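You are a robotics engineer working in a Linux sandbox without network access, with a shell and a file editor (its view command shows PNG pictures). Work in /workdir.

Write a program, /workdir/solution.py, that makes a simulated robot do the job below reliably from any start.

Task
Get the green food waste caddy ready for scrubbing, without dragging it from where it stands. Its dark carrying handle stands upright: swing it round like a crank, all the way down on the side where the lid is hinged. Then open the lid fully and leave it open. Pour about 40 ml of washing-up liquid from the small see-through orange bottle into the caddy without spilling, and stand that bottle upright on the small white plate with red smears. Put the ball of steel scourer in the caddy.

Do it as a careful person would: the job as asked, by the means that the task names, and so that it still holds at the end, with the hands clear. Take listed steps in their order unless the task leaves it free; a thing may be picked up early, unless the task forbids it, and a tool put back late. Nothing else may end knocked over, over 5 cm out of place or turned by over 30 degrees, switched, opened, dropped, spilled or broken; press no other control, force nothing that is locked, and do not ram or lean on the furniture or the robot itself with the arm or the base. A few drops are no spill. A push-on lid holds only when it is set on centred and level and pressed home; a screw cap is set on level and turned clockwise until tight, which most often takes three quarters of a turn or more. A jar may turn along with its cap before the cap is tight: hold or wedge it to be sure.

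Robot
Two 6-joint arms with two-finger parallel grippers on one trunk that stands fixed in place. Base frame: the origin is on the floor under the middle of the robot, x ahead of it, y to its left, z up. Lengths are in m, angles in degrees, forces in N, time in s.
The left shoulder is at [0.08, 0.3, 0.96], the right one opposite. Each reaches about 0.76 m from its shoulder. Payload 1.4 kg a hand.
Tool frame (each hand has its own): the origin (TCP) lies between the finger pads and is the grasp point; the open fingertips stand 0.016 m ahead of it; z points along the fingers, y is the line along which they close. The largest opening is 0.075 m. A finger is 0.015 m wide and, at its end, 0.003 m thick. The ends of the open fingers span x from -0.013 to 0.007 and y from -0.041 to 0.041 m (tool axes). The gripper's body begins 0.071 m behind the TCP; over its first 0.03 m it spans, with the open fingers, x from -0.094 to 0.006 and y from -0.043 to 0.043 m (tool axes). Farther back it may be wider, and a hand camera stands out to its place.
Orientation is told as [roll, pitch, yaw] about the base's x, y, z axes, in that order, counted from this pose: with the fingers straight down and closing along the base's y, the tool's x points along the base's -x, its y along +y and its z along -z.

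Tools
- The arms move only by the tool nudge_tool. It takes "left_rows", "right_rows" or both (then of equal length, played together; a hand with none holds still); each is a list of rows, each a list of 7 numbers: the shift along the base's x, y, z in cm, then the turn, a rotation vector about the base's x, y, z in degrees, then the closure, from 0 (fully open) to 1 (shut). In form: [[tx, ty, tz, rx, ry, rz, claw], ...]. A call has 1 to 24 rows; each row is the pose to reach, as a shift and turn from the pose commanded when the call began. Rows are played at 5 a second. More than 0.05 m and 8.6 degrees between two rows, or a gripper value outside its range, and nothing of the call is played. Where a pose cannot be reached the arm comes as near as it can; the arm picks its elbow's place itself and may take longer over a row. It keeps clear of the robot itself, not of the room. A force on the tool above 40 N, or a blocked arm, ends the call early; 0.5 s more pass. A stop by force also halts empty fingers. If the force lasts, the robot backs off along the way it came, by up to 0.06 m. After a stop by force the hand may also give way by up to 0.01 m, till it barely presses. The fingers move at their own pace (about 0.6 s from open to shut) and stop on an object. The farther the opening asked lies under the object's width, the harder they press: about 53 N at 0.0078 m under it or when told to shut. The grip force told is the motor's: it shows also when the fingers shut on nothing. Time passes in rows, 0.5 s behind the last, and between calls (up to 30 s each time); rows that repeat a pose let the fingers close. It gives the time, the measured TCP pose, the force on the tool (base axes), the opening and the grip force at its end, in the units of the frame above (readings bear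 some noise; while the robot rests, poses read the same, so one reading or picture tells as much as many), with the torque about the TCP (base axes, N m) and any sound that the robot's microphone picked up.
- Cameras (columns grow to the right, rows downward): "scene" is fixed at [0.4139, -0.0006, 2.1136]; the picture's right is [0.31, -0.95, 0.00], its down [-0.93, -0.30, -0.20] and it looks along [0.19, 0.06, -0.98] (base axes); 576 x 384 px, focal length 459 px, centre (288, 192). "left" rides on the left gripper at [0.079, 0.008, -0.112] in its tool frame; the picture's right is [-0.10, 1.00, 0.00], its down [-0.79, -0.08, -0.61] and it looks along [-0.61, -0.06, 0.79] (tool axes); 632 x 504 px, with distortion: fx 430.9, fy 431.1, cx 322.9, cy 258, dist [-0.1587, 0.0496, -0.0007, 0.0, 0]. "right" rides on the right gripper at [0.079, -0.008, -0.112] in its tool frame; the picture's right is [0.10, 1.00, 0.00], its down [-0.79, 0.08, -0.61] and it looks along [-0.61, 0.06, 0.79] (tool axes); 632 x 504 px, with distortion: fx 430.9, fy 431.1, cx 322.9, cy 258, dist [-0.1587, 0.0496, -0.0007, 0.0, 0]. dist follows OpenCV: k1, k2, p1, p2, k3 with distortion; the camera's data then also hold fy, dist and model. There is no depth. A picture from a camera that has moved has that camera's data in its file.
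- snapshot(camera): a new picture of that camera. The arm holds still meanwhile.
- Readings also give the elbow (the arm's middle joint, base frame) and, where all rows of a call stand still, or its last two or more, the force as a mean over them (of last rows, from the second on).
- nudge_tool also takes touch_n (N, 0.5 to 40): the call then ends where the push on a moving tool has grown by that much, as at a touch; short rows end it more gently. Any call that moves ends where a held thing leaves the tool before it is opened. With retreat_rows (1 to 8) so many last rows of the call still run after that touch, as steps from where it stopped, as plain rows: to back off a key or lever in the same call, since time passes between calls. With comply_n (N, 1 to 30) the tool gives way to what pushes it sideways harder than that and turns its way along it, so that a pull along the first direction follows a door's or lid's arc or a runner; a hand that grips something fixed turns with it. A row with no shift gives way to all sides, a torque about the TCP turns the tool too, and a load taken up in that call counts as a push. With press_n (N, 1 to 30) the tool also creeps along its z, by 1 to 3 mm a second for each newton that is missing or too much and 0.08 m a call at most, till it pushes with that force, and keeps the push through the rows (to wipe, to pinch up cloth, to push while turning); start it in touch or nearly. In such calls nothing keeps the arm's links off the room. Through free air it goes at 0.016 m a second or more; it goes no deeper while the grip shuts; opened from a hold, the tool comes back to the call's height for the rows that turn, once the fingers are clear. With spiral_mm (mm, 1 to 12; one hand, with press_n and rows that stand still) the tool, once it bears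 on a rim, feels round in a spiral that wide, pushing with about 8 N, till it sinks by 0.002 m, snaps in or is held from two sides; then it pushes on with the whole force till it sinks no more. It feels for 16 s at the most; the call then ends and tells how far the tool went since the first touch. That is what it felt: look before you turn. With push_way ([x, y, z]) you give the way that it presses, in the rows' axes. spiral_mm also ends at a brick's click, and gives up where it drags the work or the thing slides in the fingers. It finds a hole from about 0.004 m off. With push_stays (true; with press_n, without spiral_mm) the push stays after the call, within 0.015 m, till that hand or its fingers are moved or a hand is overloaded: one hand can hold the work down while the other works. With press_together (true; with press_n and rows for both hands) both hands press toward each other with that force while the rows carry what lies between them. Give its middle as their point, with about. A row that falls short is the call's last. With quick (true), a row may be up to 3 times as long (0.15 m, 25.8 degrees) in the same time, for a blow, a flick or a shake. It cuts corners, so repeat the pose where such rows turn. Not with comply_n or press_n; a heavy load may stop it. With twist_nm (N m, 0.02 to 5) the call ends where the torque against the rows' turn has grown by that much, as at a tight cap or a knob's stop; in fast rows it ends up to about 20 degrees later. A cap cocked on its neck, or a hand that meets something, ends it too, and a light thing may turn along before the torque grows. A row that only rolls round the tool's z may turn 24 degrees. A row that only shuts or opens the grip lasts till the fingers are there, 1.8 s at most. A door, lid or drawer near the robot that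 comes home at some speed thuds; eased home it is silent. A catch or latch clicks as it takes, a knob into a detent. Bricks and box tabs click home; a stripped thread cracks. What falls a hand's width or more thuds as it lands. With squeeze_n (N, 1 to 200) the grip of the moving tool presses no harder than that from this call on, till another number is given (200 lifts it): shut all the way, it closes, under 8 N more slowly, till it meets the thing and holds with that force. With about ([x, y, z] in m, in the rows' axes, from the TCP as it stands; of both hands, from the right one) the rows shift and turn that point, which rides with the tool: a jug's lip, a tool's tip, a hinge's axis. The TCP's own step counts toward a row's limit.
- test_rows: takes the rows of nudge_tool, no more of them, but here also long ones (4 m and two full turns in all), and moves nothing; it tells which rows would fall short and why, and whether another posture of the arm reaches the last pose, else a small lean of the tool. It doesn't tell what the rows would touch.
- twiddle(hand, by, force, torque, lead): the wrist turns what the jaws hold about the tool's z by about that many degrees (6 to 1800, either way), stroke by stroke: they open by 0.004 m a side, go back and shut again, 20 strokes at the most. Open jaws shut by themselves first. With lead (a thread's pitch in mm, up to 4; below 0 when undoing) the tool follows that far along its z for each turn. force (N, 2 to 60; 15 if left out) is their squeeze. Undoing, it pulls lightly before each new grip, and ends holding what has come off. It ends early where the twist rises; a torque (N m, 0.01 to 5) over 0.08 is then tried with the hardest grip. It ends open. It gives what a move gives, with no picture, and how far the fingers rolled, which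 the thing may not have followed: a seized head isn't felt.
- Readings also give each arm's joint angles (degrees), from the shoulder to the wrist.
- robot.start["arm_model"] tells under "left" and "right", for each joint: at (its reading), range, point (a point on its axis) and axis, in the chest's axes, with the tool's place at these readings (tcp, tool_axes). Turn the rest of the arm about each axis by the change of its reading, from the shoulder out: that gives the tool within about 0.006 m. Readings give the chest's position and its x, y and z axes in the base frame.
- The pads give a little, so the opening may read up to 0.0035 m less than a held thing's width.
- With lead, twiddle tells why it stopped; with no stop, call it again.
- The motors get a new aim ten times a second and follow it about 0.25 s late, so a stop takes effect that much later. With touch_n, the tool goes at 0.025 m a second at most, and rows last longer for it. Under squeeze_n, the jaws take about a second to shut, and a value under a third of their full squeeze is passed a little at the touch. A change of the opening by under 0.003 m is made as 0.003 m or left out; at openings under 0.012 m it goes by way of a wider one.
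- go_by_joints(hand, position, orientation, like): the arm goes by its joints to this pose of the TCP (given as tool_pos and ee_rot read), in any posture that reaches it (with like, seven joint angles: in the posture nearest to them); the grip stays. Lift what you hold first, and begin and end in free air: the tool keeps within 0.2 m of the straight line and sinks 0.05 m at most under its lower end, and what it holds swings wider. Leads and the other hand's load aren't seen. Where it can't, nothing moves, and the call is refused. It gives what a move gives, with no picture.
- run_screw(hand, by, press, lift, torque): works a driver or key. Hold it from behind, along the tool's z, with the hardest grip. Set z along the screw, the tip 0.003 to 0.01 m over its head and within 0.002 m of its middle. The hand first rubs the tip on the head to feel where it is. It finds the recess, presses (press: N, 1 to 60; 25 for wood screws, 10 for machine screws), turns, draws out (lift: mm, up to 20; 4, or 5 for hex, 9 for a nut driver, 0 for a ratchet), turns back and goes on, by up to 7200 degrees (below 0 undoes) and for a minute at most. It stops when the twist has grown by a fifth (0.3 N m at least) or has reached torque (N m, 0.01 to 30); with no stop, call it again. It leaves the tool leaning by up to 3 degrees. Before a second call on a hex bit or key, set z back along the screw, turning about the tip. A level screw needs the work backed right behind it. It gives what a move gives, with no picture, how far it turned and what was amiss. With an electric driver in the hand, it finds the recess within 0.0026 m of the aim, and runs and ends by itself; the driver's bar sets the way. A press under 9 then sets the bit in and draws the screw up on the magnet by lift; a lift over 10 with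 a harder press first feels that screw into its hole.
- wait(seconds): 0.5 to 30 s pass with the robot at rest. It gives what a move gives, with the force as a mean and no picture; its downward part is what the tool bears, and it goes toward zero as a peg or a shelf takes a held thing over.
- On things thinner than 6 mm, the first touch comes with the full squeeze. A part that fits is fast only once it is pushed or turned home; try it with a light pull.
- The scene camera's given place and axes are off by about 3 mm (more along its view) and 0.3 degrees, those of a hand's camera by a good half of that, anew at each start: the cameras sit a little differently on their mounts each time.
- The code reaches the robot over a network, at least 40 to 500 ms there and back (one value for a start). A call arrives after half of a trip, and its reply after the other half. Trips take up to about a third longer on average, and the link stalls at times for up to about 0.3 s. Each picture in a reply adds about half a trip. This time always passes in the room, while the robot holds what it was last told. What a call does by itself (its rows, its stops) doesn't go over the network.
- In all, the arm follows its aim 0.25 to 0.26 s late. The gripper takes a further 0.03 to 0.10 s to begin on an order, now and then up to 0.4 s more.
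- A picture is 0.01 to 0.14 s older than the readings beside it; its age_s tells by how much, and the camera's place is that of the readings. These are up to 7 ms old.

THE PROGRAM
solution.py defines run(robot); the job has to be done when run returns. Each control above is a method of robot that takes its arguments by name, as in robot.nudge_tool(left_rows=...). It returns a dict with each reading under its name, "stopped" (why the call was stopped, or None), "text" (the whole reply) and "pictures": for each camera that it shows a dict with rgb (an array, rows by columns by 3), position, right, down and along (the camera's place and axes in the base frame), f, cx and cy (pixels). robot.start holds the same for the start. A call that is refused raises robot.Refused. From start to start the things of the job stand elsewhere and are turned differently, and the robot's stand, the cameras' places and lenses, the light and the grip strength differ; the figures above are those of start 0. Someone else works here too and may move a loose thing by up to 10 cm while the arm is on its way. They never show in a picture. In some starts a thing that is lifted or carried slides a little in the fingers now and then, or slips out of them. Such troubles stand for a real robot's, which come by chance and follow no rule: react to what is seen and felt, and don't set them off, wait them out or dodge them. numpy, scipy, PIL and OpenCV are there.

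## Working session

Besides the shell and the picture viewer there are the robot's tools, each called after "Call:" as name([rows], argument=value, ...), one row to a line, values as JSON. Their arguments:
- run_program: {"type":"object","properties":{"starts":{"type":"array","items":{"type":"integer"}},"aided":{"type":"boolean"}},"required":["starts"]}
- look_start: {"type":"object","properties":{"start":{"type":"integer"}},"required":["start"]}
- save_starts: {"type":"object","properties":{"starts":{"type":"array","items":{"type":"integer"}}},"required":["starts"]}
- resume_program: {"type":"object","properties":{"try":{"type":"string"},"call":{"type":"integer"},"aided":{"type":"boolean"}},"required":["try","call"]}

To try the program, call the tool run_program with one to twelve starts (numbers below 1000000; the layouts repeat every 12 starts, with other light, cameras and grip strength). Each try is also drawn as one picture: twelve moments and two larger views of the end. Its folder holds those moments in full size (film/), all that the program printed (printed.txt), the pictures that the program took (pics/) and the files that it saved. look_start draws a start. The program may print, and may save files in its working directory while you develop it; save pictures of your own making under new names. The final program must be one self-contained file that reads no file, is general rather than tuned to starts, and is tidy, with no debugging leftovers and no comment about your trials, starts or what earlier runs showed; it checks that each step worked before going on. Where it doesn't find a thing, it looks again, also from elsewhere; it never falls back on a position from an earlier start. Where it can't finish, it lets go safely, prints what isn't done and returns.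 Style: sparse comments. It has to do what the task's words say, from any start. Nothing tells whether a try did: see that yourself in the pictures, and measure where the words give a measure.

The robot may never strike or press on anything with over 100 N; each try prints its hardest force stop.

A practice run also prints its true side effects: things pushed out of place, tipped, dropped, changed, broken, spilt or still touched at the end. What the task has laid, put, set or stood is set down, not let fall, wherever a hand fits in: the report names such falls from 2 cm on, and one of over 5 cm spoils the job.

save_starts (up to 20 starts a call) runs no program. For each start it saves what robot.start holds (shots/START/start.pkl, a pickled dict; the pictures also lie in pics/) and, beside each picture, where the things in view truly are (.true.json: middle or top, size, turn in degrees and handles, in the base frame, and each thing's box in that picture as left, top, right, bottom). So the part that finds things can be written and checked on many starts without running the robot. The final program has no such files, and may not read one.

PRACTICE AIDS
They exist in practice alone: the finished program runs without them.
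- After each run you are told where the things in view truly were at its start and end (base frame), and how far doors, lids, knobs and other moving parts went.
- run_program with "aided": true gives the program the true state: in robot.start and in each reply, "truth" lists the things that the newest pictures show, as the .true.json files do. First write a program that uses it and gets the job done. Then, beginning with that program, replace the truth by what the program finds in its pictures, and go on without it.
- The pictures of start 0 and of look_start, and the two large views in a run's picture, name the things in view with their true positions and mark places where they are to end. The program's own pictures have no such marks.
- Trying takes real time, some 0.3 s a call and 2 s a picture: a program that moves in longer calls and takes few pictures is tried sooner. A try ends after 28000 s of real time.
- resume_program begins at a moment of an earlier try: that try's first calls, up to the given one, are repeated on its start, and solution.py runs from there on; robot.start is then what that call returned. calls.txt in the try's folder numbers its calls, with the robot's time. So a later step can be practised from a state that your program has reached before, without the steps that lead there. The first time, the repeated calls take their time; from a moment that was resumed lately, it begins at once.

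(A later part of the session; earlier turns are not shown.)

```bash
cd /workdir; cat src/c_world.py
```

```text
# ---------------------------------------------------------------- clearance and search

HINGE = np.array([0.0, 0.071, 0.159])
PIVOT = np.array([0.0, 0.0, 0.13])
HANDLE_DOWN, LID_OPEN = 94.0, 108.0
TIERS = {"bottle": [(0.034, 0.103), (0.026, 0.114), (0.013, 0.139)], "plate": [(0.1, 0.02)],
         "scourer": [(0.03, 0.025)], "canister": [(0.04, 0.23)]}
LENS = np.array([0.079, 0.008, -0.112])
FIN = np.array([[x, t, z] for z, back, thick in ((0.016, -0.005, 0.002), (0.006, -0.014, 0.004), (-0.005, -0.023, 0.006),
                                                 (-0.017, -0.033, 0.009), (-0.031, -0.045, 0.015), (-0.044, -0.068, 0.022),
                                                 (-0.057, -0.092, 0.029))
                for x, t in ((0.0065, 0.0), (0.0065, thick), (back, 0.0), (back / 2, thick))]
               + [[x, 0.031, -0.07] for x in (0.0065, -0.027, -0.06, -0.094)])
PALM = np.array([[x, y, -0.079, 0.021] for x in (-0.074, -0.044, -0.014) for y in (-0.036, 0, 0.036)]
                + [[-0.044, 0, -0.12, 0.036], [0.012, 0, -0.125, 0.012], [0.048, 0, -0.123, 0.012]])
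BOTTLE_BALLS = np.array([[0, 0, z, 0.034] for z in (0.034, 0.062, 0.09)] + [[0, 0, 0.128, 0.015]]
                        + [[*(0.03 * heading(a)[:2]), 0.004, 0.004] for a in range(0, 360, 45)])


def hand_balls(hand, gap):
    """Balls (x, y, z, radius) in the tool frame that stand for the hand."""
    fin = np.c_[FIN + [0, gap / 2, 0], np.zeros(len(FIN))]
    return np.vstack([fin, fin * [1, -1, 1, 1], PALM, [0.083, 0.008 * SIDE[hand], -0.117, 0.017]])


def arm_balls(hand, p, R, balls):
    room, elbow, wrist, joint, motor = reach(hand, p, R)
    links = [motor, joint, (joint + wrist) / 2] + [wrist + t * (elbow - wrist) for t in (0, 0.2, 0.4, 0.6, 0.8, 1)]
    points = np.concatenate([p[..., None, :] + balls[:, :3] @ flip(R), np.stack(links, -2)], -2)
    return room, points.astype(np.float32), np.r_[balls[:, 3], np.full(len(links), 0.042)].astype(np.float32)


def slab(a, b):
    return np.minimum(np.maximum(a, b), 0) + np.sqrt(np.maximum(a, 0) ** 2 + np.maximum(b, 0) ** 2)


def rounded(x, y, a, b, r):
    return slab(np.abs(x) - (a - r), np.abs(y) - (b - r)) - r


def swing(deg):
    """The turn of the handle or the lid toward the hinge side, in the caddy's axes."""
    return spin(vec(-np.asarray(deg, float), 0, 0))


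class World:
    """What stands on the counter. The caddy's y axis points to its hinge."""

    def __init__(self):
        self.origin, self.axes = None, None
        self.handle, self.lid = 0.0, 0.0
        self.things = {}
        self.back = 1.0
        self.arms = {hand: np.zeros((0, 4)) for hand in SIDE}

    def place(self, local):
        return self.origin + np.asarray(local, float) @ self.axes.T

    def distances(self, P, handle=None, lid=None):
        """Signed distances of points from each thing; handle and lid may give an angle for each step of a path."""
        x, y, z = np.moveaxis(P, -1, 0)
        d = {"counter": z - TOP, "room": np.minimum(0.7 - np.abs(y), slab(np.float32(self.back) - x, z - 1.15))}
        for name, at in self.things.items():
            r = np.sqrt((x - float(at[0])) ** 2 + (y - float(at[1])) ** 2)
            d[name] = np.min([slab(r - radius, z - float(at[2] + height)) for radius, height in TIERS[name]], 0)
        if self.origin is None:
            return d
        x, y, z = np.moveaxis((P - self.origin.astype(np.float32)) @ self.axes.astype(np.float32), -1, 0)

        def turned(about, deg):
            a = np.radians(deg, dtype=np.float32)[..., None]
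            v, w = y - float(about[1]), z - float(about[2])
            return v * np.cos(a) - w * np.sin(a), v * np.sin(a) + w * np.cos(a)

        side = rounded(x, y, 0.0762, 0.0635, 0.037)
        wall = side + 0.075 * np.maximum(0.148 - z, 0)
        d["body"] = np.minimum(slab(np.abs(wall + 0.0015) - 0.0015, z - 0.158), slab(np.abs(side - 0.0015) - 0.0045, np.abs(z - 0.153) - 0.005))
        v, w = turned(HINGE, self.lid if lid is None else lid)
        d["lid"] = np.minimum(slab(rounded(x, v + 0.07, 0.0833, 0.0704, 0.04), np.abs(w - 0.006) - 0.006),
                              slab(rounded(x, v + 0.14, 0.034, 0.008, 0.002), np.abs(w - 0.004) - 0.004))
        v, w = turned(PIVOT, self.handle if handle is None else handle)
        d["handle"] = slab(np.maximum(np.abs(rounded(x, w, 0.0916, 0.1013, 0.013)) - 0.0023, -w - 0.008), np.abs(v) - 0.0068)
        return d

    def lack(self, hand, p, R, balls, near=(), want=0.028, **angles):
        """How far each pose falls short of the room it should have: 0 is ample, 1 the least that will do.

        `near` gives, for the things that are worked on, the room that the fingertips need from them.
        """
        room, P, radius = arm_balls(hand, p, R, balls)
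        lack = (10 - room) / 8
        lack = np.where(lack > 1, 1 + np.log(np.maximum(lack, 1)), lack)
        rows = room.min(-1) > min(0, np.quantile(room.min(-1), 0.8)) - 1e-6
        P, behind = P[rows], np.r_[np.maximum(-0.004 - balls[:, 2], 0), np.ones(len(radius) - len(balls))]
        d = self.distances(P, **angles)
        for i, ball in enumerate(self.arms[OTHER[hand]].astype(np.float32)):
            d[i] = np.sqrt(((P - ball[:3]) ** 2).sum(-1)) - ball[3]
        worst = lack[rows]
        for name in d:
            need = np.minimum(near[name] + 0.2 * behind, 0.02) if name in near else np.full(len(radius), want)
            scale = (1 / (0.6 * np.maximum(need, 0) + 0.003)).astype(np.float32)
            worst = np.maximum(worst, (((need + radius).astype(np.float32) - d[name]) * scale).max(-1))
        lack[~rows] += 3
        lack[rows] = worst
        return np.maximum(lack, 0)


def search(cost, lo, hi, start=None, size=300, rounds=8):
    """Random search that narrows in on the least cost within the bounds."""
    rng = np.random.default_rng(search.calls)
    search.calls += 1
    lo, hi = np.array(lo, float), np.array(hi, float)
    x = rng.uniform(lo, hi, (4 * size, len(lo)))
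    if start is not None:
        x[0] = start
    best, scores = x[:0], np.zeros(0)
    for k in range(rounds + 1):
        best, scores = np.vstack([best, x]), np.r_[scores, cost(x)]
        keep = np.argsort(scores)[:max(4, 24 - 3 * k)]
        best, scores = best[keep], scores[keep]
        step = rng.normal(size=(size, len(lo))) * (hi - lo) * 0.12 * 0.75 ** k * (rng.random((size, len(lo))) < 0.6)
        x = np.clip(best[rng.integers(len(best), size=size)] + step, lo, hi)
    return best[0], scores[0]


search.calls = 0


class Plan:
    """The best of a family of paths; `way` maps parameters to poses, a further lack and a dislike."""

    def __init__(self, world, hand, way, lo, hi, balls, start=None, **room):
        def judge(x):
            p, R, more, dislike = way(x)
            lack = np.maximum(world.lack(hand, p, R, balls, **room), more)
            return lack.max(1), 0.3 * lack.mean(1) + dislike

        def cost(x):
            lack, dislike = judge(x)
            return lack + 2 * np.maximum(lack - 0.7, 0) + dislike

        self.hand = hand
        self.x, self.cost = search(cost, lo, hi, start)
        self.lack = judge(self.x[None])[0][0]
        self.p, self.R = (a[0] for a in way(self.x[None])[:2])

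    def poses(self, first=0, stop=None):
        return list(zip(self.p, self.R))[first:stop]


def cheapest(plans):
    return min(plans, key=lambda plan: plan.cost)
```

```bash
cd /workdir; cat src/d_ways.py
```

```text
# ---------------------------------------------------------------- families of paths

AIM_LO, AIM_HI = [-85, -10, -115], [85, 80, 115]
FORK = 0.046
HOOK_STEPS = [(0.2, -4), (0.17, -3), (0.143, -2.8), (0.1428, 7), (0.134, 8), (0.134, 20), (0.134, 32), (0.122, 37),
              (0.122, 52), (0.122, 67), (0.122, 82), (0.122, 99), (0.135, 85), (0.17, 72)]
PINCH_STEPS = [(0.05, 0), (0.015, 0), (0, 0), (0, 12), (0, 25), (0, 40), (0, 55), (0, 70), (0, 85), (0, 101), (0.02, 101), (0.05, 101)]


def blend(x, t):
    """Tool axes along a path, from two or more sets of angles that lie evenly over t = 0 to 1."""
    keys = x.reshape(len(x), -1, 3)
    n = keys.shape[1]
    weights = np.maximum(0, 1 - np.abs(np.clip(t, 0, 1)[:, None] * (n - 1) - np.arange(n)))
    return aim(weights @ keys), np.abs(np.diff(keys, axis=1)).sum((1, 2)) / 1000


def fork_plan(world, hand, end):
    """Half-open fingers go astride the handle and take it round."""
    turns = np.r_[0, 0, np.linspace(0, end, 7), end, end]
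    back = np.r_[0.075, 0.04, np.zeros(7), 0.03, 0.065]
    T = world.axes @ swing(turns)
    stations = [-1, -0.75, -0.62, 0.62, 0.75, 1]

    def way(x):
        def spot(s):
            return vec(np.interp(s, stations, [-0.0916, -0.0916, -0.08, 0.08, 0.0916, 0.0916]), 0,
                       np.interp(s, stations, [0.06, 0.09, 0.1013, 0.1013, 0.09, 0.06]))[:, None]

        R, wander = blend(x[:, 1:], turns / end)
        along = apply(T, spot(x[:, 0] + 0.05) - spot(x[:, 0] - 0.05))
        p = world.place(PIVOT) + apply(T, spot(x[:, 0])) - R[..., 2] * (back - 0.005)[:, None]
        skew = 90 - np.abs(90 - angle(R[..., 1], T[..., 1]))
        slant = np.abs(90 - angle(R[..., 2], along))
        return p, R, np.maximum((skew - 15) / 22, (slant - 30) / 22), wander

    plan = Plan(world, hand, way, [-1] + 2 * AIM_LO, [1] + 2 * AIM_HI, hand_balls(hand, FORK),
                near={"handle": 0.006, "body": 0.01, "lid": 0.01}, handle=turns)
    plan.end = end
    return plan


def hook_plan(world, hand):
    """The lower fingertip of the open hand goes under the lid's tab, lifts, slips farther in and swings the lid over."""
    radius, lift = np.array(HOOK_STEPS).T
    lid = np.maximum.accumulate(np.maximum(lift, 0))
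    spots = HINGE + apply(swing(lift), vec(0, -radius, 0))
    inward = world.axes[:, 1]

    def way(x):
        R, wander = blend(x[:, 1:], (lid - 8) / 91)
        lower = -np.sign(R[:, 0, 2, 1])
        tip = vec(np.where(R[:, 0, :, 0] @ inward > 0, 0.0065, -0.005), lower * OPEN / 2, 0.016)
        p = world.place(spots + vec(x[:, :1], 0, 0)) - apply(R, tip[:, None])
        p[:, [0, -1]] -= 0.02 * R[..., 2][:, [0, -1]]
        face = (-lower[:, None] * R[:, 0, :, 1]) @ world.axes
        slope, cant = np.degrees(np.arctan2(face[:, 1], face[:, 2])), np.degrees(np.arcsin(np.abs(face[:, 0])))
        return p, R, np.maximum((np.abs(slope - 20) - 2) / 7, (cant - 6) / 14)[:, None], wander + 3 * np.abs(x[:, 0])

    plan = cheapest(Plan(world, hand, way, [-0.024, -85, -10, lo] + 2 * [-85, -10, min(lo, -30)], [0.024, 85, 40, hi] + 2 * [85, 80, max(hi, 30)],
                         hand_balls(hand, OPEN), near={"lid": -0.003, "body": 0.0, "handle": 0.012}, lid=lid)
                    for lo, hi in ((-115, -55), (55, 115)))
    plan.tip = (world.place(spots[2] + [plan.x[0], 0, 0]) - plan.p[2]) @ plan.R[2]
    plan.lid = lid
    return plan


def pinch_plan(world, hand, side):
    """Shut fingers bear on one short side of the lid and go round with it; the other hand does so on the other side."""
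    away, lid = np.array(PINCH_STEPS).T
    inward = -side * world.axes[:, 0]

    def way(x):
        R, wander = blend(x[:, 1:], lid / lid[-1])
        toward = inward @ R
        spots = world.place(HINGE + apply(swing(lid), vec(side * (0.0833 + away), -x[:, :1], 0.005)))
        p = spots - apply(R, [0.0007, 0, 0.016]) - np.multiply.outer(np.abs(toward) @ [0.0057, 0.002, 0], inward)
        p[:, [0, -1]] -= 0.015 * R[..., 2][:, [0, -1]]
        lean = -np.degrees(np.arcsin(toward[:, 0, 0]))
        upright = np.maximum((np.abs(lean - 8) - 4) / 10, (angle(R[:, 0, :, 0], -UP) - 20) / 20)
        return p, R, np.maximum((angle(R[..., 2], inward) - 45) / 30, upright[:, None]), 3 * wander + 10 * np.abs(x[:, 0] - 0.085)

    plan = Plan(world, hand, way, [0.04] + 2 * [-85, -10, -40], [0.095] + 2 * [85, 60, 40], hand_balls(hand, 0),
                near={"lid": -0.002, "body": -0.001, "handle": 0.008}, lid=lid)
    plan.inward, plan.lid = inward, lid
    return plan


class Hold:
    """Where the bottle's foot and axes are in the tool frame."""

    def __init__(self, foot, axes):
        self.foot, self.axes = foot, axes

    def tool(self, foot, axes):
        R = axes @ flip(self.axes)
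        return foot - apply(R, self.foot), R

    def balls(self, hand):
        return np.vstack([hand_balls(hand, 0.067), np.c_[self.foot + BOTTLE_BALLS[:, :3] @ self.axes.T, BOTTLE_BALLS[:, 3]]])


def grip_plan(world, hand, by_neck=False):
    """The open hand comes at the bottle from the side, takes it by its body or its neck and lifts it."""
    at = world.things["bottle"]

    def way(x):
        yaw, dip, height, depth, rise = x.T[..., None]
        back, up = np.array([0.1, 0.06, 0.025, 0, 0]), np.array([1, 0.3, 0.05, 0, 0]) * rise + [0, 0, 0, 0, 0.035]
        p = at + vec(0, 0, height + up) - heading(yaw) * (back + depth)[..., None]
        R = aim(vec(yaw + 0 * back, dip, 0))
        return p, R, 0, (np.abs(dip - 20) / 100 + np.abs(height - 0.066) * 10 + np.abs(depth) * 20 + np.abs(yaw) / 400 + rise)[:, 0]

    lo, hi = ([-85, -10, 0.126, -0.004, 0], [85, 25, 0.13, 0.006, 0.06]) if by_neck else ([-85, 10, 0.056, -0.004, 0], [85, 24, 0.084, 0.006, 0.06])
    plan = Plan(world, hand, way, lo, hi, hand_balls(hand, OPEN), near={"bottle": -0.002, "plate": -0.012, "counter": -0.012}, want=0.024)
    R = plan.R[3]
    plan.hold, plan.by_neck = Hold((at - plan.p[3]) @ R, R.T @ spin(plan.x[0] * UP)), by_neck
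    return plan


def pour_poses(world, hold, x, tilts, last):
    """The bottle tilts with its lip over the opening; the lip comes lower as the tilt nears `last`."""
    yaw, twist, dx, dy, height, slope = x.T[..., None]
    axes = spin(vec(0, 0, yaw - twist)) @ spin(vec(0, tilts, 0)) @ spin(vec(0, 0, twist))
    lip = world.place(vec(dx, dy, 0.158 + height + slope * np.maximum(last - tilts, 0))) - 0.008 * heading(yaw - twist)
    return hold.tool(lip - 0.139 * axes[..., 2], axes)


def pour_plan(world, hand, hold, first, last):
    def way(x):
        p, R = pour_poses(world, hold, x, np.linspace(first, last + 5, 6), last)
        stream = hold.foot + 0.149 * hold.axes[:, 2] - np.multiply.outer([0, 0.03, 0.065], R[:, -1, 2])
        wets = (0.0175 - (stream @ [-0.477, 0, 0.879] + 0.0054).min(0)) / 0.011
        misses = (rounded(x[:, 2], x[:, 3], 0.073, 0.06, 0.034) + 0.048 + 0.1 * (x[:, 4] - 0.09)) / 0.024
        return p, R, np.maximum(wets, misses)[:, None], 4 * x[:, 4] + 8 * np.hypot(x[:, 2], x[:, 3]) + np.abs(np.abs(x[:, 1]) - 90) / 200

    return cheapest(Plan(world, hand, way, [-110, lo, -0.045, -0.035, 0.03, 0], [110, hi, 0.045, 0.035, 0.16, 0.003], hold.balls(hand), want=0.024)
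                    for lo, hi in ((-160, -20), (20, 160)))


def stand_plan(world, hand, hold, at):
    """The upright bottle comes down on a spot, and the open hand backs off it."""
    def way(x):
        yaw, rise = x.T[..., None]
        back, up = np.array([0, 0, 0.025, 0.055, 0.1]), np.array([0, 0, 0.05, 0.3, 1]) * rise + [0.05, 0, 0, 0, 0]
        p, R = hold.tool(at + vec(0, 0, up) - heading(yaw) * back[:, None], spin(vec(0, 0, yaw + 0 * back)))
        return p, R, 0, np.abs(x[:, 0]) / 400 + x[:, 1]

    return Plan(world, hand, way, [-85, 0], [85, 0.08], hand_balls(hand, OPEN), near={"plate": -0.012, "counter": -0.012}, want=0.024)


def pick_plan(world, hand, at):
    """The open hand comes down on the scourer along its fingers."""
    def way(x):
        R = aim(vec(x[:, :1] + np.zeros(4), x[:, 1:2], 0))
        p = at + 0.008 * UP - (R[..., 2] + x[:, 2, None, None] * -UP) * np.array([0.075, 0.035, 0, 0])[:, None] + vec(0, 0, [0, 0, 0, 0.03])
        return p, R, 0, np.abs(x[:, 1] - 60) / 100 + np.abs(x[:, 2]) / 5

    return Plan(world, hand, way, [-85, 35, -0.5], [85, 80, 0.5], hand_balls(hand, OPEN), near={"counter": -0.004, "scourer": -0.004}, want=0.024)


def scourer_balls(hand, gap):
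    return np.vstack([hand_balls(hand, gap), [0.002, 0, 0.008, 0.031]])


def drop_plan(world, hand):
    """The scourer is taken as deep into the caddy as the hand can go."""
    def way(x):
        R = aim(x[:, None, :3] + np.zeros((3, 1)))
        p = world.place(x[:, None, 3:6]) + np.array([1, 0.5, 0])[:, None] * (0.045 * UP - x[:, 6, None, None] * R[..., 2])
        return p - 0.008 * R[..., 2], R, 0, 10 * (x[:, 5] - 0.12) + 10 * np.hypot(x[:, 3], x[:, 4]) + np.abs(x[:, 2]) / 300

    return Plan(world, hand, way, [-85, 0, -100, -0.025, -0.015, 0.12, 0], [85, 80, 100, 0.025, 0.015, 0.23, 0.06],
                scourer_balls(hand, OPEN), near={"body": 0.016}, want=0.024)


def view_plan(world, hand, target, distance):
    """A pose whose camera has the target in free sight, under the fingertips."""
    def way(x):
        R = aim(vec(x[:, :1], x[:, 1:2], 0))
        ray = aim(vec(x[:, :1], x[:, 1:2] - 37.7 + 16, 0))[..., 2]
        return target - x[:, 2, None, None] * ray - apply(R, LENS), R, 0, (np.abs(x[:, 0] + 40 * SIDE[hand]) + np.abs(x[:, 1] - 58)) / 100 + 3 * x[:, 2]

    return Plan(world, hand, way, [-85, 30, distance], [85, 75, distance + 0.15], hand_balls(hand, OPEN), want=0.05)


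def escape_plan(world, hand, p, R, balls):
    """A short straight move out of a tight place."""
    def way(x):
        return p + x[:, None] * np.linspace(0.25, 1, 4)[:, None], np.broadcast_to(R, (len(x), 4, 3, 3)), 0, 3 * np.linalg.norm(x, axis=1)

    return Plan(world, hand, way, [-0.07, -0.07, -0.02], [0.07, 0.07, 0.07], balls)


def route(world, hand, start, goal, balls, hold=None):
    """Poses from start to goal, round whatever is in the way; a held bottle tilts no more than at either end."""
    ends = np.array([np.r_[p, angles_of(R)] for p, R in (start, goal)])
    t = np.linspace(0, 1, 25)
    bumps = np.maximum(0, 1 - np.abs(3 * t[:, None] - [1, 2]))

    def poses(x):
        s = ends[0] + t[:, None] * (ends[1] - ends[0]) + bumps @ x.reshape(-1, 2, 6)
        return s[..., :3], aim(s[..., 3:])

    def judge(x):
        p, R = poses(x)
        lack = world.lack(hand, p, R, balls, want=0.036)
        for k, at_end in zip((0, -1), tight):
            lack = lack - at_end * np.maximum(0, 1 - np.linalg.norm(p - p[:, k, None], axis=-1) / 0.08) / 2
        if hold:
            tilt = angle(R @ hold.axes[:, 2], UP)
            lack = np.maximum(lack, (tilt - max(25, tilt[0, 0], tilt[0, -1])) / 6)
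        steps = np.linalg.norm(np.diff(p, axis=1), axis=-1)
        detour = np.abs(x.reshape(-1, 2, 6)[..., 3:]).sum((1, 2))
        lack = np.maximum(lack, 0)
        return lack[:, 1:-1].max(1), 0.3 * lack.mean(1) + steps.sum(1) + detour / 1000

    def cost(x):
        lack, length = judge(x)
        return lack + 2 * np.maximum(lack - 0.7, 0) + length

    x = np.zeros(12)
    tight = world.lack(hand, *poses(x[None]), balls, want=0.036)[0, [0, -1]]
    for scale in (0.4, 1, 1):
        if judge(x[None])[0][0] < (0.3 if scale < 1 else 0.7):
            break
        span = scale * np.array(2 * [0.2, 0.2, 0.2, 50, 35, 50])
        x = search(cost, -span, span, x, size=120)[0]
    if judge(x[None])[0][0] > 1:
        raise Failed("no free way for the %s hand" % hand)
    return list(zip(*(a[0, 1:] for a in poses(x[None]))))
```

```bash
cd /workdir; cat src/e_rig.py; cat dev/s1.py
```

```text
# ---------------------------------------------------------------- motion

class Rig:
    """Moves the hands to true poses: `error` is how a hand truly lies off its reading, `slack` how it trails its command."""

    def __init__(self, robot):
        self.robot, self.now = robot, robot.start
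        self.world = World()
        self.cmd = {hand: self.read(hand) for hand in SIDE}
        self.claw = {hand: 0.0 for hand in SIDE}
        self.error = {hand: np.zeros(6) for hand in SIDE}
        self.slack = {hand: np.zeros(6) for hand in SIDE}
        self.mount = {hand: np.zeros(3) for hand in SIDE}
        self.parked = set()

    def read(self, hand):
        R = Rot.from_euler("xyz", self.now[hand + "_ee_rot"], degrees=True).as_matrix() @ np.diag([-1.0, 1, -1])
        return np.array(self.now[hand + "_tool_pos"], float), R

    def pose(self, hand):
        p, R = self.read(hand)
        return p + self.error[hand][:3], spin(self.error[hand][3:]) @ R

    def gap(self, hand):
        return float(self.now[hand + "_finger_gap"])

    def command_for(self, hand, p, R):
        """The command for a true pose; if that is out of reach, the hand leans about its fingertips."""
        off = self.slack[hand] - self.error[hand]
        p, R = p + off[:3], spin(off[3:]) @ R
        if reach(hand, p, R)[0] > 0.7:
            return p, R
        tries = np.random.default_rng(0).normal(size=(3000, 6)) * np.linspace(0.1, 6, 3000)[:, None]
        Rs = spin(tries[:, 3:]) @ R
        ps = p + 0.016 * (R[:, 2] - Rs[..., 2]) + tries[:, :3] * 0.0006
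        size = np.linalg.norm(tries * [2, 2, 2, 1, 1, 1], axis=1)
        k = np.argmin(size + 30 * np.maximum(0.7 - reach(hand, ps, Rs)[0], 0))
        return ps[k], Rs[k]

    def play(self, rows, **options):
        """Plays commanded poses; False if the robot stopped early."""
        for first in range(0, len(next(iter(rows.values()))), 24):
            args = {}
            for hand, poses in rows.items():
                p0, R0 = self.cmd[hand]
                part = poses[first:first + 24]
                args[hand + "_rows"] = [[*map(float, 100 * (p - p0)), *map(float, rotvec(R @ R0.T)), self.claw[hand]] for p, R in part]
                self.cmd[hand] = part[-1]
            self.now = self.robot.nudge_tool(**args, **options)
            if self.now["stopped"] or "out of reach" in self.now["text"]:
                for hand in rows:
                    self.cmd[hand], self.slack[hand] = self.read(hand), np.zeros(6)
                return False
        return True

    def follow(self, paths, step=0.02, turn=6.0, **options):
        """Takes the hands through true poses, in rows of at most `step` m and `turn` degrees."""
        goals = {hand: [self.cmd[hand]] + [self.command_for(hand, p, R) for p, R in poses] for hand, poses in paths.items()}
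        legs = {hand: np.array([np.r_[b[0] - a[0], rotvec(b[1] @ a[1].T)] for a, b in zip(g, g[1:])]) for hand, g in goals.items()}
        effort = np.max([np.maximum(np.linalg.norm(d[:, :3], axis=1) / step, np.linalg.norm(d[:, 3:], axis=1) / turn) for d in legs.values()], 0)
        done = np.r_[0, np.cumsum(effort + 1e-6)]
        at = np.interp(np.linspace(0, done[-1], int(done[-1]) + 2)[1:], done, np.arange(len(done)))
        leg = np.minimum(at.astype(int), len(effort) - 1)
        self.parked -= set(paths)
        return self.play({hand: [(goals[hand][k][0] + f * legs[hand][k, :3], spin(f * legs[hand][k, 3:]) @ goals[hand][k][1])
                                 for k, f in zip(leg, at - leg)] for hand in paths}, **options)

    def move(self, paths, **options):
        if not self.follow(paths, **options):
            raise Failed("a move was stopped: %s" % (self.now["stopped"] or "out of reach"))

    def settle(self, goals, point=(0, 0, 0.016), within=0.001, tries=3):
        """Takes up the slack till a point of each hand is where it should be."""
        for _ in range(tries):
            late = {}
            for hand, (p, R) in goals.items():
                q, S = self.pose(hand)
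                miss, twist = p - q + (R - S) @ point, rotvec(R @ S.T)
                twist = twist * 0.7 * (np.linalg.norm(twist) > 2)
                if np.linalg.norm(miss) > within or twist.any():
                    self.slack[hand] += np.r_[np.clip(miss, -0.012, 0.012), np.clip(twist, -3, 3)]
                    self.slack[hand] = np.clip(self.slack[hand], -np.repeat([0.03, 6], 3), np.repeat([0.03, 6], 3))
                    late[hand] = [(p, R)]
            if not late:
                return
            self.move(late, step=0.01)

    def goto(self, hand, pose, step=0.015, **options):
        self.move({hand: [pose]}, step=step)
        self.settle({hand: pose}, **options)

    def grip(self, hand, gap, force=None):
        self.claw[hand] = float(1 - gap / OPEN)
        self.play({hand: [self.cmd[hand]] * (3 if force else 1)}, **({"squeeze_n": force} if force else {}))

    def mind_arms(self):
        for hand in SIDE:
            p, R = self.pose(hand)
            _, elbow, wrist, joint, _ = reach(hand, p, R)
            self.world.arms[hand] = np.array([[*(p - 0.015 * R[:, 2]), 0.045], [*(p + R @ [-0.044, 0, -0.08]), 0.085], [*(p + R @ LENS), 0.025],
                                              [*joint, 0.08], [*wrist, 0.06], [*(wrist + elbow) / 2, 0.07]])

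    def travel(self, hand, goal, balls=None, hold=None):
        self.mind_arms()
        if balls is None:
            balls = hold.balls(hand) if hold else hand_balls(hand, OPEN)
        p, R = self.pose(hand)
        if self.world.lack(hand, p[None, None], R[None, None], balls, want=0.02)[0, 0] > 1:
            self.move({hand: escape_plan(self.world, hand, p, R, balls).poses()}, step=0.012)
        path = route(self.world, hand, self.pose(hand), goal, balls, hold)
        self.error[hand], self.slack[hand] = np.zeros(6), np.r_[0, 0, 0.004, 0, 0, 0]
        self.move({hand: path}, step=0.025 if hold else 0.035, turn=7.0)

    def rest_pose(self, hand):
        return np.array([0.22, 0.32 * SIDE[hand], 1.13]), aim([0, 48, 0])

    def park(self, *hands):
        for hand in hands:
            if hand not in self.parked:
                self.travel(hand, self.rest_pose(hand))
                self.parked.add(hand)
        self.mind_arms()

    def rise(self):
        """Up from beside the counter's edge to the rest poses."""
        paths = {}
        for hand in SIDE:
            x, y, z = self.read(hand)[0]
            paths[hand] = [(np.array([min(x, 0.29), y, max(z, 1.0)]), aim([0, 85, 0])), self.rest_pose(hand)]
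        self.move(paths, step=0.03, turn=7.0)
        self.parked = set(SIDE)
        self.mind_arms()


class Spy:
    def __init__(self, robot):
        self.r = robot; self.start = robot.start; self.Refused = robot.Refused
    def __getattr__(self, k): return getattr(self.r, k)

def run(robot):
    np.set_printoptions(suppress=True, precision=3, linewidth=200)
    g = Rig(robot); w = g.world
    g.rise()
    T = {t["name"]: t for t in robot.snapshot(camera="scene")["truth"]}
    l, h = T["food waste caddy lid"], T["food waste caddy handle"]
    v = unit(np.array(l["pivot"][:2]) - l["handles"][0][:2])
    w.origin, w.axes = np.array([*h["pivot"][:2], 0.9]), np.array([[v[1], v[0], 0], [-v[0], v[1], 0], [0, 0, 1]])
    for k, n in (("bottle", "washing-up liquid bottle"), ("plate", "side plate"), ("scourer", "steel scourer")):
        w.things[k] = np.array([*T[n]["centre"][:2], 0.9])
    w.things["canister"] = w.things["bottle"] + [0.12, 0.06, 0]
    def rep(h, tag, pose):
        p, R = g.read(h); print(tag, h, g.now["time_s"], "miss", (1000 * (p - pose[0])).round(1), rotvec(R @ pose[1].T).round(1), "slack", (g.slack[h] * [1e3, 1e3, 1e3, 1, 1, 1]).round(1))
    for h in SIDE:
        robot.snapshot(camera=h)
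        pl = view_plan(w, h, w.place([0, 0, 0.15]), 0.28)
        g.travel(h, pl.poses()[0]); rep(h, "view", pl.poses()[0]); robot.snapshot(camera=h)
        g.park(h)
    pl = cheapest([grip_plan(w, "right"), grip_plan(w, "right", True)])
    g.travel("right", pl.poses()[0]); rep("right", "pre", pl.poses()[0]); robot.snapshot(camera="right")
    g.goto("right", pl.poses()[1]); rep("right", "pre2", pl.poses()[1]); robot.snapshot(camera="right")
    pl = pick_plan(w, "left", w.things["scourer"] + [0, 0, 0.012])
    g.travel("left", pl.poses()[0]); rep("left", "pre", pl.poses()[0]); robot.snapshot(camera="left")
    g.goto("left", pl.poses()[1]); rep("left", "pre2", pl.poses()[1]); robot.snapshot(camera="left")
    robot.snapshot(camera="scene")
    g.park("left", "right")
```

```bash
cd /workdir; for f in vis0 vis1 shape0 tmp1 liq0 io mont feas; do echo "#### $f"; cat dev/$f.py; done
```

```text
#### vis0
from scipy.optimize import least_squares
from scipy.ndimage import map_coordinates

TOP = 0.9


class View:
    """A picture with its camera; `flat` coordinates are pixels with the lens distortion taken out."""

    def __init__(self, pic):
        self.rgb = np.asarray(pic["rgb"], np.float32)
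        self.at = np.array(pic["position"], float)
        u, _, v = np.linalg.svd(np.array([pic["right"], pic["down"], pic["along"]], float).T)
        self.R = u @ v
        self.f = float(pic["f"])
        self.K = np.array([[self.f, 0, pic["cx"] - 0.5], [0, pic.get("fy", self.f), pic["cy"] - 0.5], [0, 0, 1.0]])
        self.dist = np.array(pic.get("dist", np.zeros(5)), float)

    def flat(self, px):
        crit = (cv2.TERM_CRITERIA_COUNT, 15, 0)
        return self.f * cv2.undistortPointsIter(np.asarray(px, float).reshape(-1, 1, 2), self.K, self.dist, None, None, crit)[:, 0]

    def project_flat(self, P):
        c = (P - self.at) @ self.R
        return self.f * c[..., :2] / np.maximum(c[..., 2:], 0.01)

    def pixels(self, P):
        n = self.project_flat(np.asarray(P, float)) / self.f
        r2 = np.minimum((n * n).sum(-1, keepdims=True), 1.5)
        k1, k2, p1, p2, k3 = self.dist
        m = n * (1 + r2 * (k1 + r2 * (k2 + r2 * k3))) + 2 * n * (n @ [p2, p1])[..., None] + r2 * [p2, p1]
        return m * self.K[[0, 1], [0, 1]] + self.K[:2, 2]

    def rays(self, px):
        n = self.flat(px) / self.f
        return np.c_[n, np.ones(len(n))] @ self.R.T

    def on_level(self, px, z):
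        d = self.rays(px)
        return self.at + d * ((z - self.at[2]) / d[:, 2])[:, None]

    def sample(self, px, img=None):
        img = self.rgb if img is None else img
        m = np.asarray(px, np.float32).reshape(-1, px.shape[-2], 2)
        return cv2.remap(img, m, None, cv2.INTER_LINEAR, borderMode=cv2.BORDER_REPLICATE).reshape(px.shape[:-1] + img.shape[2:])

    def balanced(self):
        img = cv2.GaussianBlur(self.rgb, (0, 0), 0.8)
        px = img[::4, ::4].reshape(-1, 3)
        grey = px[(np.ptp(px, axis=1) < 0.25 * px.max(1)) & (px.max(1) > 40) & (px.max(1) < 245)]
        if len(grey) > 200:
            img = img / np.median(grey / grey.mean(1, keepdims=True), axis=0)
        return img.astype(np.float32)


def green_mask(view):
    r, g, b = np.moveaxis(view.balanced(), 2, 0)
    m = (g - np.maximum(r, b) > 0.13 * g + 2) & (b - r < 0.3 * g)
    return cv2.morphologyEx(m.astype(np.uint8), cv2.MORPH_OPEN, np.ones((3, 3), np.uint8))


def outline(view, mask, every=1, reach=3.0):
    """Sub-pixel points on the mask's border, with the colour just outside of each."""
    pts, normals = [np.zeros((0, 2))], [np.zeros((0, 2))]
    for c in cv2.findContours(mask, cv2.RETR_EXTERNAL, cv2.CHAIN_APPROX_NONE)[0]:
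        c = c[:, 0].astype(float)
        if len(c) > 30:
            t = np.roll(c, -2, 0) - np.roll(c, 2, 0) + 1e-6
            pts.append(c[::every])
            normals.append(unit(t[:, ::-1] * [-1, 1])[::every])
    p, n = np.vstack(pts), np.vstack(normals)
    keep = (p > 4).all(1) & (p < np.array(mask.shape[::-1]) - 5).all(1)
    p, n = p[keep], n[keep]
    if not len(p):
        return p, np.zeros((0, 3))
    s = np.linspace(-reach, reach, 13)
    col = view.sample(p[:, None] + s[:, None] * n[:, None])
    inner, outer = col[:, :2].mean(1), col[:, -2:].mean(1)
    d = outer - inner
    w = np.clip(((col - inner[:, None]) * d[:, None]).sum(-1) / ((d * d).sum(-1, keepdims=True) + 1), 0, 1)
    return p + n * ((0.5 - w.mean(1)) * 13 / 12 * 2 * reach)[:, None], outer


def hull_distance(pts, shape):
    """Signed distance of 2D points from the convex hull of `shape`."""
    h = shape[cv2.convexHull(shape.astype(np.float32), returnPoints=False)[:, 0]]
    e = np.roll(h, -1, 0) - h
    n = unit(e[:, ::-1] * [1, -1] + 1e-12)
    return (pts @ n.T - (h * n).sum(1)).max(1)


def ring(a, b, r, z, n=9):
    t = np.radians(np.linspace(0, 90, n))
    q = np.c_[a - r + r * np.cos(t), b - r + r * np.sin(t)]
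    xy = np.vstack([q, q[::-1] * [-1, 1], -q, q[::-1] * [1, -1]])
    return np.c_[xy, np.full(len(xy), z)]


def box(lo, hi):
    return np.stack(np.meshgrid(*zip(lo, hi)), -1).reshape(-1, 3)
#### vis1


def greenness(col):
    return (col[..., 1] - 0.5 * (col[..., 0] + col[..., 2])) / (col[..., 1] + 15)


def silhouette(view, parts, covers=(), step=5.0, margin=4.0):
    """Points on the outer outline of convex parts that nothing covers, their part's number and outward direction."""
    flats = [view.project_flat(p) for p in parts]
    out = []
    for i, (p, f) in enumerate(zip(parts, flats)):
        h = cv2.convexHull(f.astype(np.float32), returnPoints=False)[:, 0]
        h = np.r_[h, h[0]]
        e = np.diff(f[h], axis=0)
        s = np.r_[0, np.cumsum(np.linalg.norm(e, axis=1) + 1e-9)]
        t = np.arange(step / 2, min(s[-1], 4000), step)
        k = np.searchsorted(s, t) - 1
        P = p[h[k]] + ((t - s[k]) / np.diff(s)[k])[:, None] * (p[h[k + 1]] - p[h[k]])
        T = unit(p[h[k + 1]] - p[h[k]])
        u = view.project_flat(P)
        ok = ((P - view.at) @ view.R[:, 2] > 0.03) & (np.abs(u).max(1) < view.f)
        for j, g in enumerate(flats):
            if j != i and ok.any():
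                ok[ok] = hull_distance(u[ok], g) > 0.3
        for c in covers:
            if ok.any():
                ok[ok] = hull_distance(u[ok], view.project_flat(c)) > margin
        out.append((P[ok], T[ok], np.full(ok.sum(), i)))
    P, T, part = (np.concatenate(v) for v in zip(*out))
    px = view.pixels(P)
    n = unit((view.pixels(P + 1e-4 * T) - px)[:, ::-1] * [1, -1] + 1e-12)
    ok = (px > 3).all(1) & (px < np.array(view.rgb.shape[1::-1]) - 4).all(1)
    return P[ok], px[ok], n[ok], part[ok]


def find_edges(view, px, n, dark, sigma):
    """Along each normal, the offset of the likeliest border of a green (or dark) thing, and a weight."""
    ds = max(0.5, sigma / 6)
    s = np.arange(-24, 25) * ds
    side = n[:, ::-1] * [1, -1]
    col = np.mean([view.sample(px[:, None] + s[:, None] * n[:, None] + k * side[:, None], view.img) for k in (-1.2, 0, 1.2)], 0)
    a, b = col[:, 3:-7], col[:, 7:-3]
    inner, outer = (col[:, :-10] + col[:, 1:-9]) / 2, (col[:, 10:] + col[:, 9:-1]) / 2
    s = s[5:-5]
    gi, go = greenness(inner), greenness(outer)
    if sigma > 4:
        green = np.clip(greenness(a), 0, 0.16) - np.clip(greenness(b), 0, 0.16)
        green = np.clip(green / 0.1, 0, 1) * (go < 0.1)
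        step = np.clip((b.sum(-1) - a.sum(-1)) / (b.sum(-1) + 30) / 0.3, 0, 1) ** 2
    else:
        step = np.linalg.norm(col[:, 6:-4] - col[:, 4:-6], axis=-1) / (col[:, 5:-5].sum(-1) / 3 + 40)
        green = step * np.clip((gi - go) / 0.03, 0, 1) * np.clip(gi / 0.04, 0, 1) * np.clip((0.16 - go) / 0.06, 0, 1) / 0.12
        step = step * (outer.sum(-1) > inner.sum(-1)) / 0.2
    r = np.where(dark[:, None], step * (np.abs(gi) < 0.12) * (inner.mean(-1) < 130), green)
    w = r * np.exp(-0.5 * (s / (1.5 * sigma)) ** 2)
    k = w[:, 1:-1].argmax(1) + 1
    i = np.arange(len(k))
    near = r * (np.abs(s - s[k][:, None]) <= 2.1 * ds)
    near = np.maximum(near - 0.5 * near.max(1, keepdims=True), 0)
    return (near * s).sum(1) / (near.sum(1) + 1e-9), np.clip(r[i, k], 0, 1) ** 2


FINGER = np.array([[0.007, 0.0, 0.016], [-0.005, 0.0, 0.016], [0.007, 0.003, 0.016], [-0.005, 0.003, 0.016],
                   [0.007, 0.0, -0.06], [0.007, 0.03, -0.055], [0.007, 0.03, -0.07], [-0.07, 0.0, -0.055], [-0.07, 0.03, -0.06]])


def hand_parts(gap):
    f = FINGER + [0, gap / 2, 0]
    return [f, f * [1, -1, 1], box([-0.094, -0.07, -0.09], [0.007, 0.07, -0.058])]


def moved(view, pivot, e):
    """The view as it is when its camera is turned by e[:3] about `pivot` and shifted by e[3:]."""
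    v = object.__new__(View)
    v.__dict__.update(view.__dict__)
    E = Rot.from_rotvec(e[:3]).as_matrix()
    v.at, v.R = pivot + e[3:] + E @ (view.at - pivot), E @ view.R
    return v


def tool_of(view, hand):
    z = view.R @ unit([0.0, -0.61, 0.79])
    A = np.array([[-0.0995 * SIDE[hand], 0.995, 0.0], [-0.7866, -0.0787 * SIDE[hand], -0.6125], [-0.6094, -0.0609 * SIDE[hand], 0.7905]])
    R = view.R @ A
    return view.at - R @ [0.079, 0.008 * SIDE[hand], -0.112], R
#### shape0
names='a0 b0 r0 a1 b1 r1 af bf rf zf al bl rl zl e ta tb hx hz hw ht hr'.split()
X0=np.array([.064,.052,.03,.076,.063,.035,.081,.068,.038,.149,.083,.070,.04,.171,.004,.035,.0775,.09,.104,.0065,.004,.012])
def cparts(x,ha=0):
    a0,b0,r0,a1,b1,r1,af,bf,rf,zf,al,bl,rl,zl,e,ta,tb,hx,hz,hw,ht,hr=x
    body=np.vstack([ring(a0-.002,b0-.002,r0-.002,0),ring(a0,b0,r0,0.003),ring(a1,b1,r1,zf)])
    fl=np.vstack([ring(af,bf,rf,zf),ring(af,bf,rf,.158)])
    lid=np.vstack([ring(al-e*k,bl-e*k,rl-e*k,z) for k,z in((.5,.1595),(0,.162),(0,zl-.006),(.3,zl-.002),(1,zl))])
    tab=np.vstack([box([-ta,-tb,.162],[ta,-.06,.165]),box([-ta+.002,-tb+.002,.16],[ta-.002,-.06,.167])])
    path=[(hx,-.004,1,0),(hx,hz-hr,1,0),(hx-.293*hr,hz-.293*hr,.707,.707),(hx-hr,hz,0,1)]
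    path+=[(-a,b,-c,d) for a,b,c,d in path[::-1]]
    sec=[np.array([[a-c*ht*k,y*hw,b-d*ht*k] for k,y in((0,.5),(0,-.5),(1,.5),(1,-.5),(.5,1),(.5,-1))]) for a,b,c,d in path]
    T=turn([-1,0,0],ha)
    return [body,fl,lid,tab]+[np.vstack(sec[i:i+2])@T.T+[0,0,.13] for i in range(7)]
def solve(J,r,w,e,sd,noise):
    H=J.T@(J*w[:,None])/noise**2+np.diag(1/sd**2)
    return np.linalg.solve(H,J.T@(w*r)/noise**2-e/sd**2),H
def track(v,parts,covers,pivot,sd,sigmas,e=None,step=5):
    e=np.zeros(6) if e is None else e.copy()
    for sg in sigmas:
        u=moved(v,pivot,e); E=Rot.from_rotvec(e[:3]).as_matrix()
        P,px,n,part=silhouette(u,parts,[(c-pivot)@E.T+pivot+e[3:] for c in covers],step)
        off,w=find_edges(v,px,n,part>=4,sg)
        J=np.stack([((moved(v,pivot,e+1e-4*d).pixels(P)-px)*n).sum(1)/1e-4 for d in np.eye(6)],1)
        d=np.zeros(6)
        for k in range(6):
            ww=w/(1+((off-J@d)/(sg*(0.5 if k>1 else 1.5)))**2)**2
            d,H=solve(J,off,ww,e,sd,max(1.5,sg*1.5))
        e+=d
    return e,(P,px,n,part,off,w,ww,H)
def overlay(v,info,sc=2):
    P,px,n,part,off,w,ww,H=info
    im=cv2.resize(255*(v.rgb/255)**.7,None,fx=sc,fy=sc,interpolation=cv2.INTER_CUBIC).clip(0,255).astype(np.uint8)
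    for a,b,k in zip(px,px+n*off[:,None],ww):
        cv2.circle(im,tuple(np.round((a+.5)*sc-.5).astype(int)),2,(255,0,0) if k>.3 else (0,0,255),-1)
    return im
#### tmp1

XS = np.array([65.2,52.3,36.3,76.2,63.5,36.8,81.9,69.5,40.2,148,83.3,70.4,40.1,170.8,3.4,34.1,77,93.9,103.6,6.8,4.6,15.5])/1000
def fline(gap):
    V=np.array([(-43.8,1.33,-30),(-14.6,-.13,5),(-5.15,.08,15.9),(6.5,.08,15.9),(6.5,1.8,15.9),(6.5,7.05,-12.65),(6.5,15.1,-32)])/1000+[0,gap/2,0]
    P=[];T=[]
    for i,n in enumerate((24,8,8,0,24,12)):
        for t in (np.arange(n)+.7)/(n+.4): P.append(V[i]+t*(V[i+1]-V[i]));T.append(unit(V[i+1]-V[i]))
    P=np.array(P);T=np.array(T)
    return np.vstack([P,P*[1,-1,1]]),np.vstack([T,-T*[1,-1,1]])
def ftrack(v,P,T,sigmas):
    e=np.zeros(6); piv=v.at; sd=np.array([.003]*3+[.002]*3)
    for sg in sigmas:
        u=moved(v,piv,e); px=u.pixels(P); n=unit((u.pixels(P+1e-4*T)-px)[:,::-1]*[1,-1])
        off,w=find_edges(v,px,n,np.ones(len(P),bool),sg)
        J=np.stack([((moved(v,piv,e+1e-4*d).pixels(P)-px)*n).sum(1)/1e-4 for d in np.eye(6)],1)
        d=np.zeros(6)
        for k in range(6):
            ww=w/(1+((off-J@d)/(sg*(0.5 if k>1 else 1.5)))**2)**2
            d,H=solve(J,off,ww,e,sd,max(1.5,sg*1.5))
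        e+=d
    return e
class Lab(Rig):
    def setup(self, o, C):
        self.o, self.C = o, C
        self.e = {h: np.zeros(6) for h in SIDE}; self.mount = {}
    def look(self, h, ha=94):
        v = View(self.snap(h)[0]); v.img = v.balanced(); p, R = tool_of(v, h)
        if h not in self.mount:
            u = moved(v, v.at, np.zeros(6)); u.at = (v.at - p) @ R; u.R = R.T @ v.R
            self.mount[h] = ftrack(u, *fline(self.now[h + "_finger_gap"]), [10, 6, 4, 3, 2, 1.5])[3:]
            print("mount", u.at.round(4), self.mount[h].round(4))
        v.at = v.at + R @ self.mount[h]
        e, info = track(v, [q @ self.C.T + self.o for q in cparts(XS, ha)], [q @ R.T + p for q in hand_parts(self.now[h + "_finger_gap"])], p, np.array([.05] * 3 + [.01] * 3), [24, 24, 16, 16, 10, 6, 6, 4, 3, 2, 1.5])
        self.e[h] = e
        print("look", h, "rot", np.degrees(e[:3]).round(1), "t", (e[3:] * 1000).round(1), "sd", (np.sqrt(np.diag(np.linalg.inv(info[7])))[3:] * 1000).round(1), "inl", np.mean(info[6] > .3).round(2))
    def true(self, h):
        p, R = self.pose(h)
        return p + self.e[h][3:], Rot.from_rotvec(self.e[h][:3]).as_matrix() @ R
    def tipto(self, h, q, R, tip, tries=2, step=0.008):
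        E = Rot.from_rotvec(self.e[h][:3]).as_matrix()
        p = self.o + self.C @ q - R @ tip - self.e[h][3:]
        for k in range(tries):
            m, Rm = self.pose(h)
            err = p - m + R @ tip - E @ Rm @ tip if k else p - m
            if k and np.linalg.norm(err) < 0.0008: break
            assert ik(h, self.cmd[h][0] + err, E.T @ R)[1] > 0, ik(h, self.cmd[h][0] + err, E.T @ R)
            self.play({h: self.line(h, [(self.cmd[h][0] + err, E.T @ R)], step=step)})
    def where(self, h, tip):
        p, R = self.true(h)
        return ((p + R @ tip - self.o) @ self.C * 1000).round(1)
#### liq0
def amber(view):
    r, g, b = np.moveaxis(view.img, 2, 0)
    return (r - b) / (r + 10)

def profile(k):
    r, z0, rb, zs, zn, a = k
    t = np.radians([0, 30, 60, 90]); u = np.linspace(0, 1, 8)[1:]
    return np.vstack([[0, z0], np.c_[r - rb + rb * np.sin(t), z0 + rb - rb * np.cos(t)], [r, zs], np.c_[r - (r - 0.01) * u ** a, zs + (zn - zs) * u]])

def lathe(prof, n=40):
    t = np.linspace(0, 2 * np.pi, n, endpoint=False)
    return np.stack([np.outer(np.cos(t), prof[:, 0]), np.outer(np.sin(t), prof[:, 0]), np.tile(prof[:, 1], (n, 1))], -1)

def liquid(G, n, level):
    d = G @ n - level
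    a, b = d[:, :-1], d[:, 1:]
    cut = a * b < 0
    out = [G[d < 0], G[:, :-1][cut] + (a[cut] / (a[cut] - b[cut]))[:, None] * (G[:, 1:][cut] - G[:, :-1][cut])]
    G2, d2 = np.roll(G, 1, 0), np.roll(d, 1, 0)
    cut = d * d2 < 0
    return np.vstack(out + [G[cut] + (d[cut] / (d[cut] - d2[cut]))[:, None] * (G2[cut] - G[cut])])

def volume(prof, n, level):
    z = np.arange(prof[0, 1], prof[-1, 1], 0.0002) + 0.0001
    r = np.interp(z, prof[1:, 1], prof[1:, 0])
    c = np.clip((level - n[2] * z) / (np.hypot(n[0], n[1]) + 1e-6) / r, -1, 1)
    return float((r * r * (np.pi - np.arccos(c) + c * np.sqrt(1 - c * c))).sum() * 200)
#### io
import json,glob,pickle
from PIL import Image
def load(f):
    d=json.load(open(f[:-4]+'.json')); d['rgb']=np.array(Image.open(f).convert('RGB')); return d
def truth(s):
    return {t['name']:t for t in json.load(open(f'/workdir/shots/{s}/pics/000_scene.true.json'))['things']}
def cad_truth(s):
    t=truth(s%12); l=t['food waste caddy lid'];h=t['food waste caddy handle']
    v=np.array(l['pivot'][:2])-l['handles'][0][:2]
    return np.array(h['pivot'][:2]), (np.degrees(np.arctan2(v[1],v[0]))-90+t['food waste caddy']['yaw'])/2 if abs(np.degrees(np.arctan2(v[1],v[0]))-90-t['food waste caddy']['yaw'])<5 else (np.degrees(np.arctan2(v[1],v[0]))+270+t['food waste caddy']['yaw'])/2
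np.set_printoptions(precision=4,suppress=True,linewidth=170)
#### mont
import sys,glob
from PIL import Image, ImageDraw
# usage: mont.py cols scale files...
cols=int(sys.argv[1]); sc=float(sys.argv[2]); fs=sys.argv[3:]
ims=[]
for f in fs:
    im=Image.open(f).convert('RGB')
    if ('left' in f or 'right' in f) and 'pics' in f: im=im.rotate(180)
    im=im.resize((int(im.width*sc),int(im.height*sc)),Image.BICUBIC)
    ImageDraw.Draw(im).text((3,3),'/'.join(f.split('/')[-3::2]),fill=(255,255,0)); ims.append(im)
w=max(i.width for i in ims);h=max(i.height for i in ims)
W=Image.new('RGB',(w*cols,h*((len(ims)+cols-1)//cols)))
for k,i in enumerate(ims): W.paste(i,(w*(k%cols),h*(k//cols)))
W.save('/workdir/m.png')
#### feas
import sys,time
exec(''.join(open(f'/workdir/src/{f}.py').read() for f in ('a_kin','c_world','d_ways')))
np.set_printoptions(precision=3,suppress=True,linewidth=200)
L=[(.691,.137,-39,.638,-.152,.454,-.181,.516,.335),(.527,.021,163,.65,-.192,.467,-.234,.511,.192),(.678,.025,119,.657,-.205,.459,-.243,.524,.172),(.544,.055,105,.659,-.207,.456,-.239,.569,.271),(.597,0,-118,.643,-.289,.448,-.252,.501,.257),(.516,.024,177,.588,-.332,.43,-.3,.395,.235),(.634,-.008,-54,.814,-.249,.597,-.284,.584,.192),(.629,.09,72,.603,-.241,.418,-.187,.544,.264),(.56,.049,29,.737,-.237,.539,-.237,.486,.272),(.507,-.014,155,.661,-.263,.489,-.278,.539,.193),(.505,.094,163,.599,-.195,.43,-.2,.48,.323),(.512,.016,-6,.587,-.231,.419,-.277,.492,.201)]
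def mk(l):
    w=World(); w.origin=np.array([l[0],l[1],TOP]); w.axes=spin([0,0,l[2]])
    b,pl,s=(np.array([l[i],l[i+1],TOP]) for i in (3,5,7))
    w.things={'bottle':b,'plate':pl,'scourer':s,'canister':b+[.12,.06,0]}
    w.back=max(l[0]+.15,l[3]+.1)
    for h in SIDE: w.arms[h]=np.array([[.19,.3*SIDE[h],1.17,.09],[.16,.3*SIDE[h],1.28,.09]])
    return w,b,pl,s
if __name__=='__main__':
  what=sys.argv[1]
  for i,l in enumerate(L):
    w,b,pl,s=mk(l); t=time.time(); print('--',i,l[:3])
    def show(n,p): print('  ',n,p.hand,'lack %.2f cost %.2f'%(p.lack,p.cost),p.x,'%.1fs'%(time.time()-t))
    if 'f' in what:
        for h in SIDE: show('fork',fork_plan(w,h,96))
        show('fork55',cheapest(fork_plan(w,h,55) for h in SIDE))
    w.handle=94.
    if 'h' in what:
        show('hook',cheapest(hook_plan(w,h) for h in SIDE))
        for h in SIDE: show('pinch',pinch_plan(w,h,SIDE[h]*np.sign(w.axes[1,0])))
    w.lid=108.
    if 'b' in what:
        for h in SIDE: show('grip',grip_plan(w,h))
        show('neck',grip_plan(w,'right',True)); del w.things['bottle']
        R=aim([0,20,0]); hold=Hold(np.array([0,0,-.066])@R,R.T)
        for h in SIDE: show('pour',pour_plan(w,h,hold,55,85)); show('stand',stand_plan(w,h,hold,pl+[0,0,.008]))
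    if 's' in what:
        show('pick',pick_plan(w,'left',s+[0,0,.012])); del w.things['scourer']; show('drop',drop_plan(w,'left'))
```

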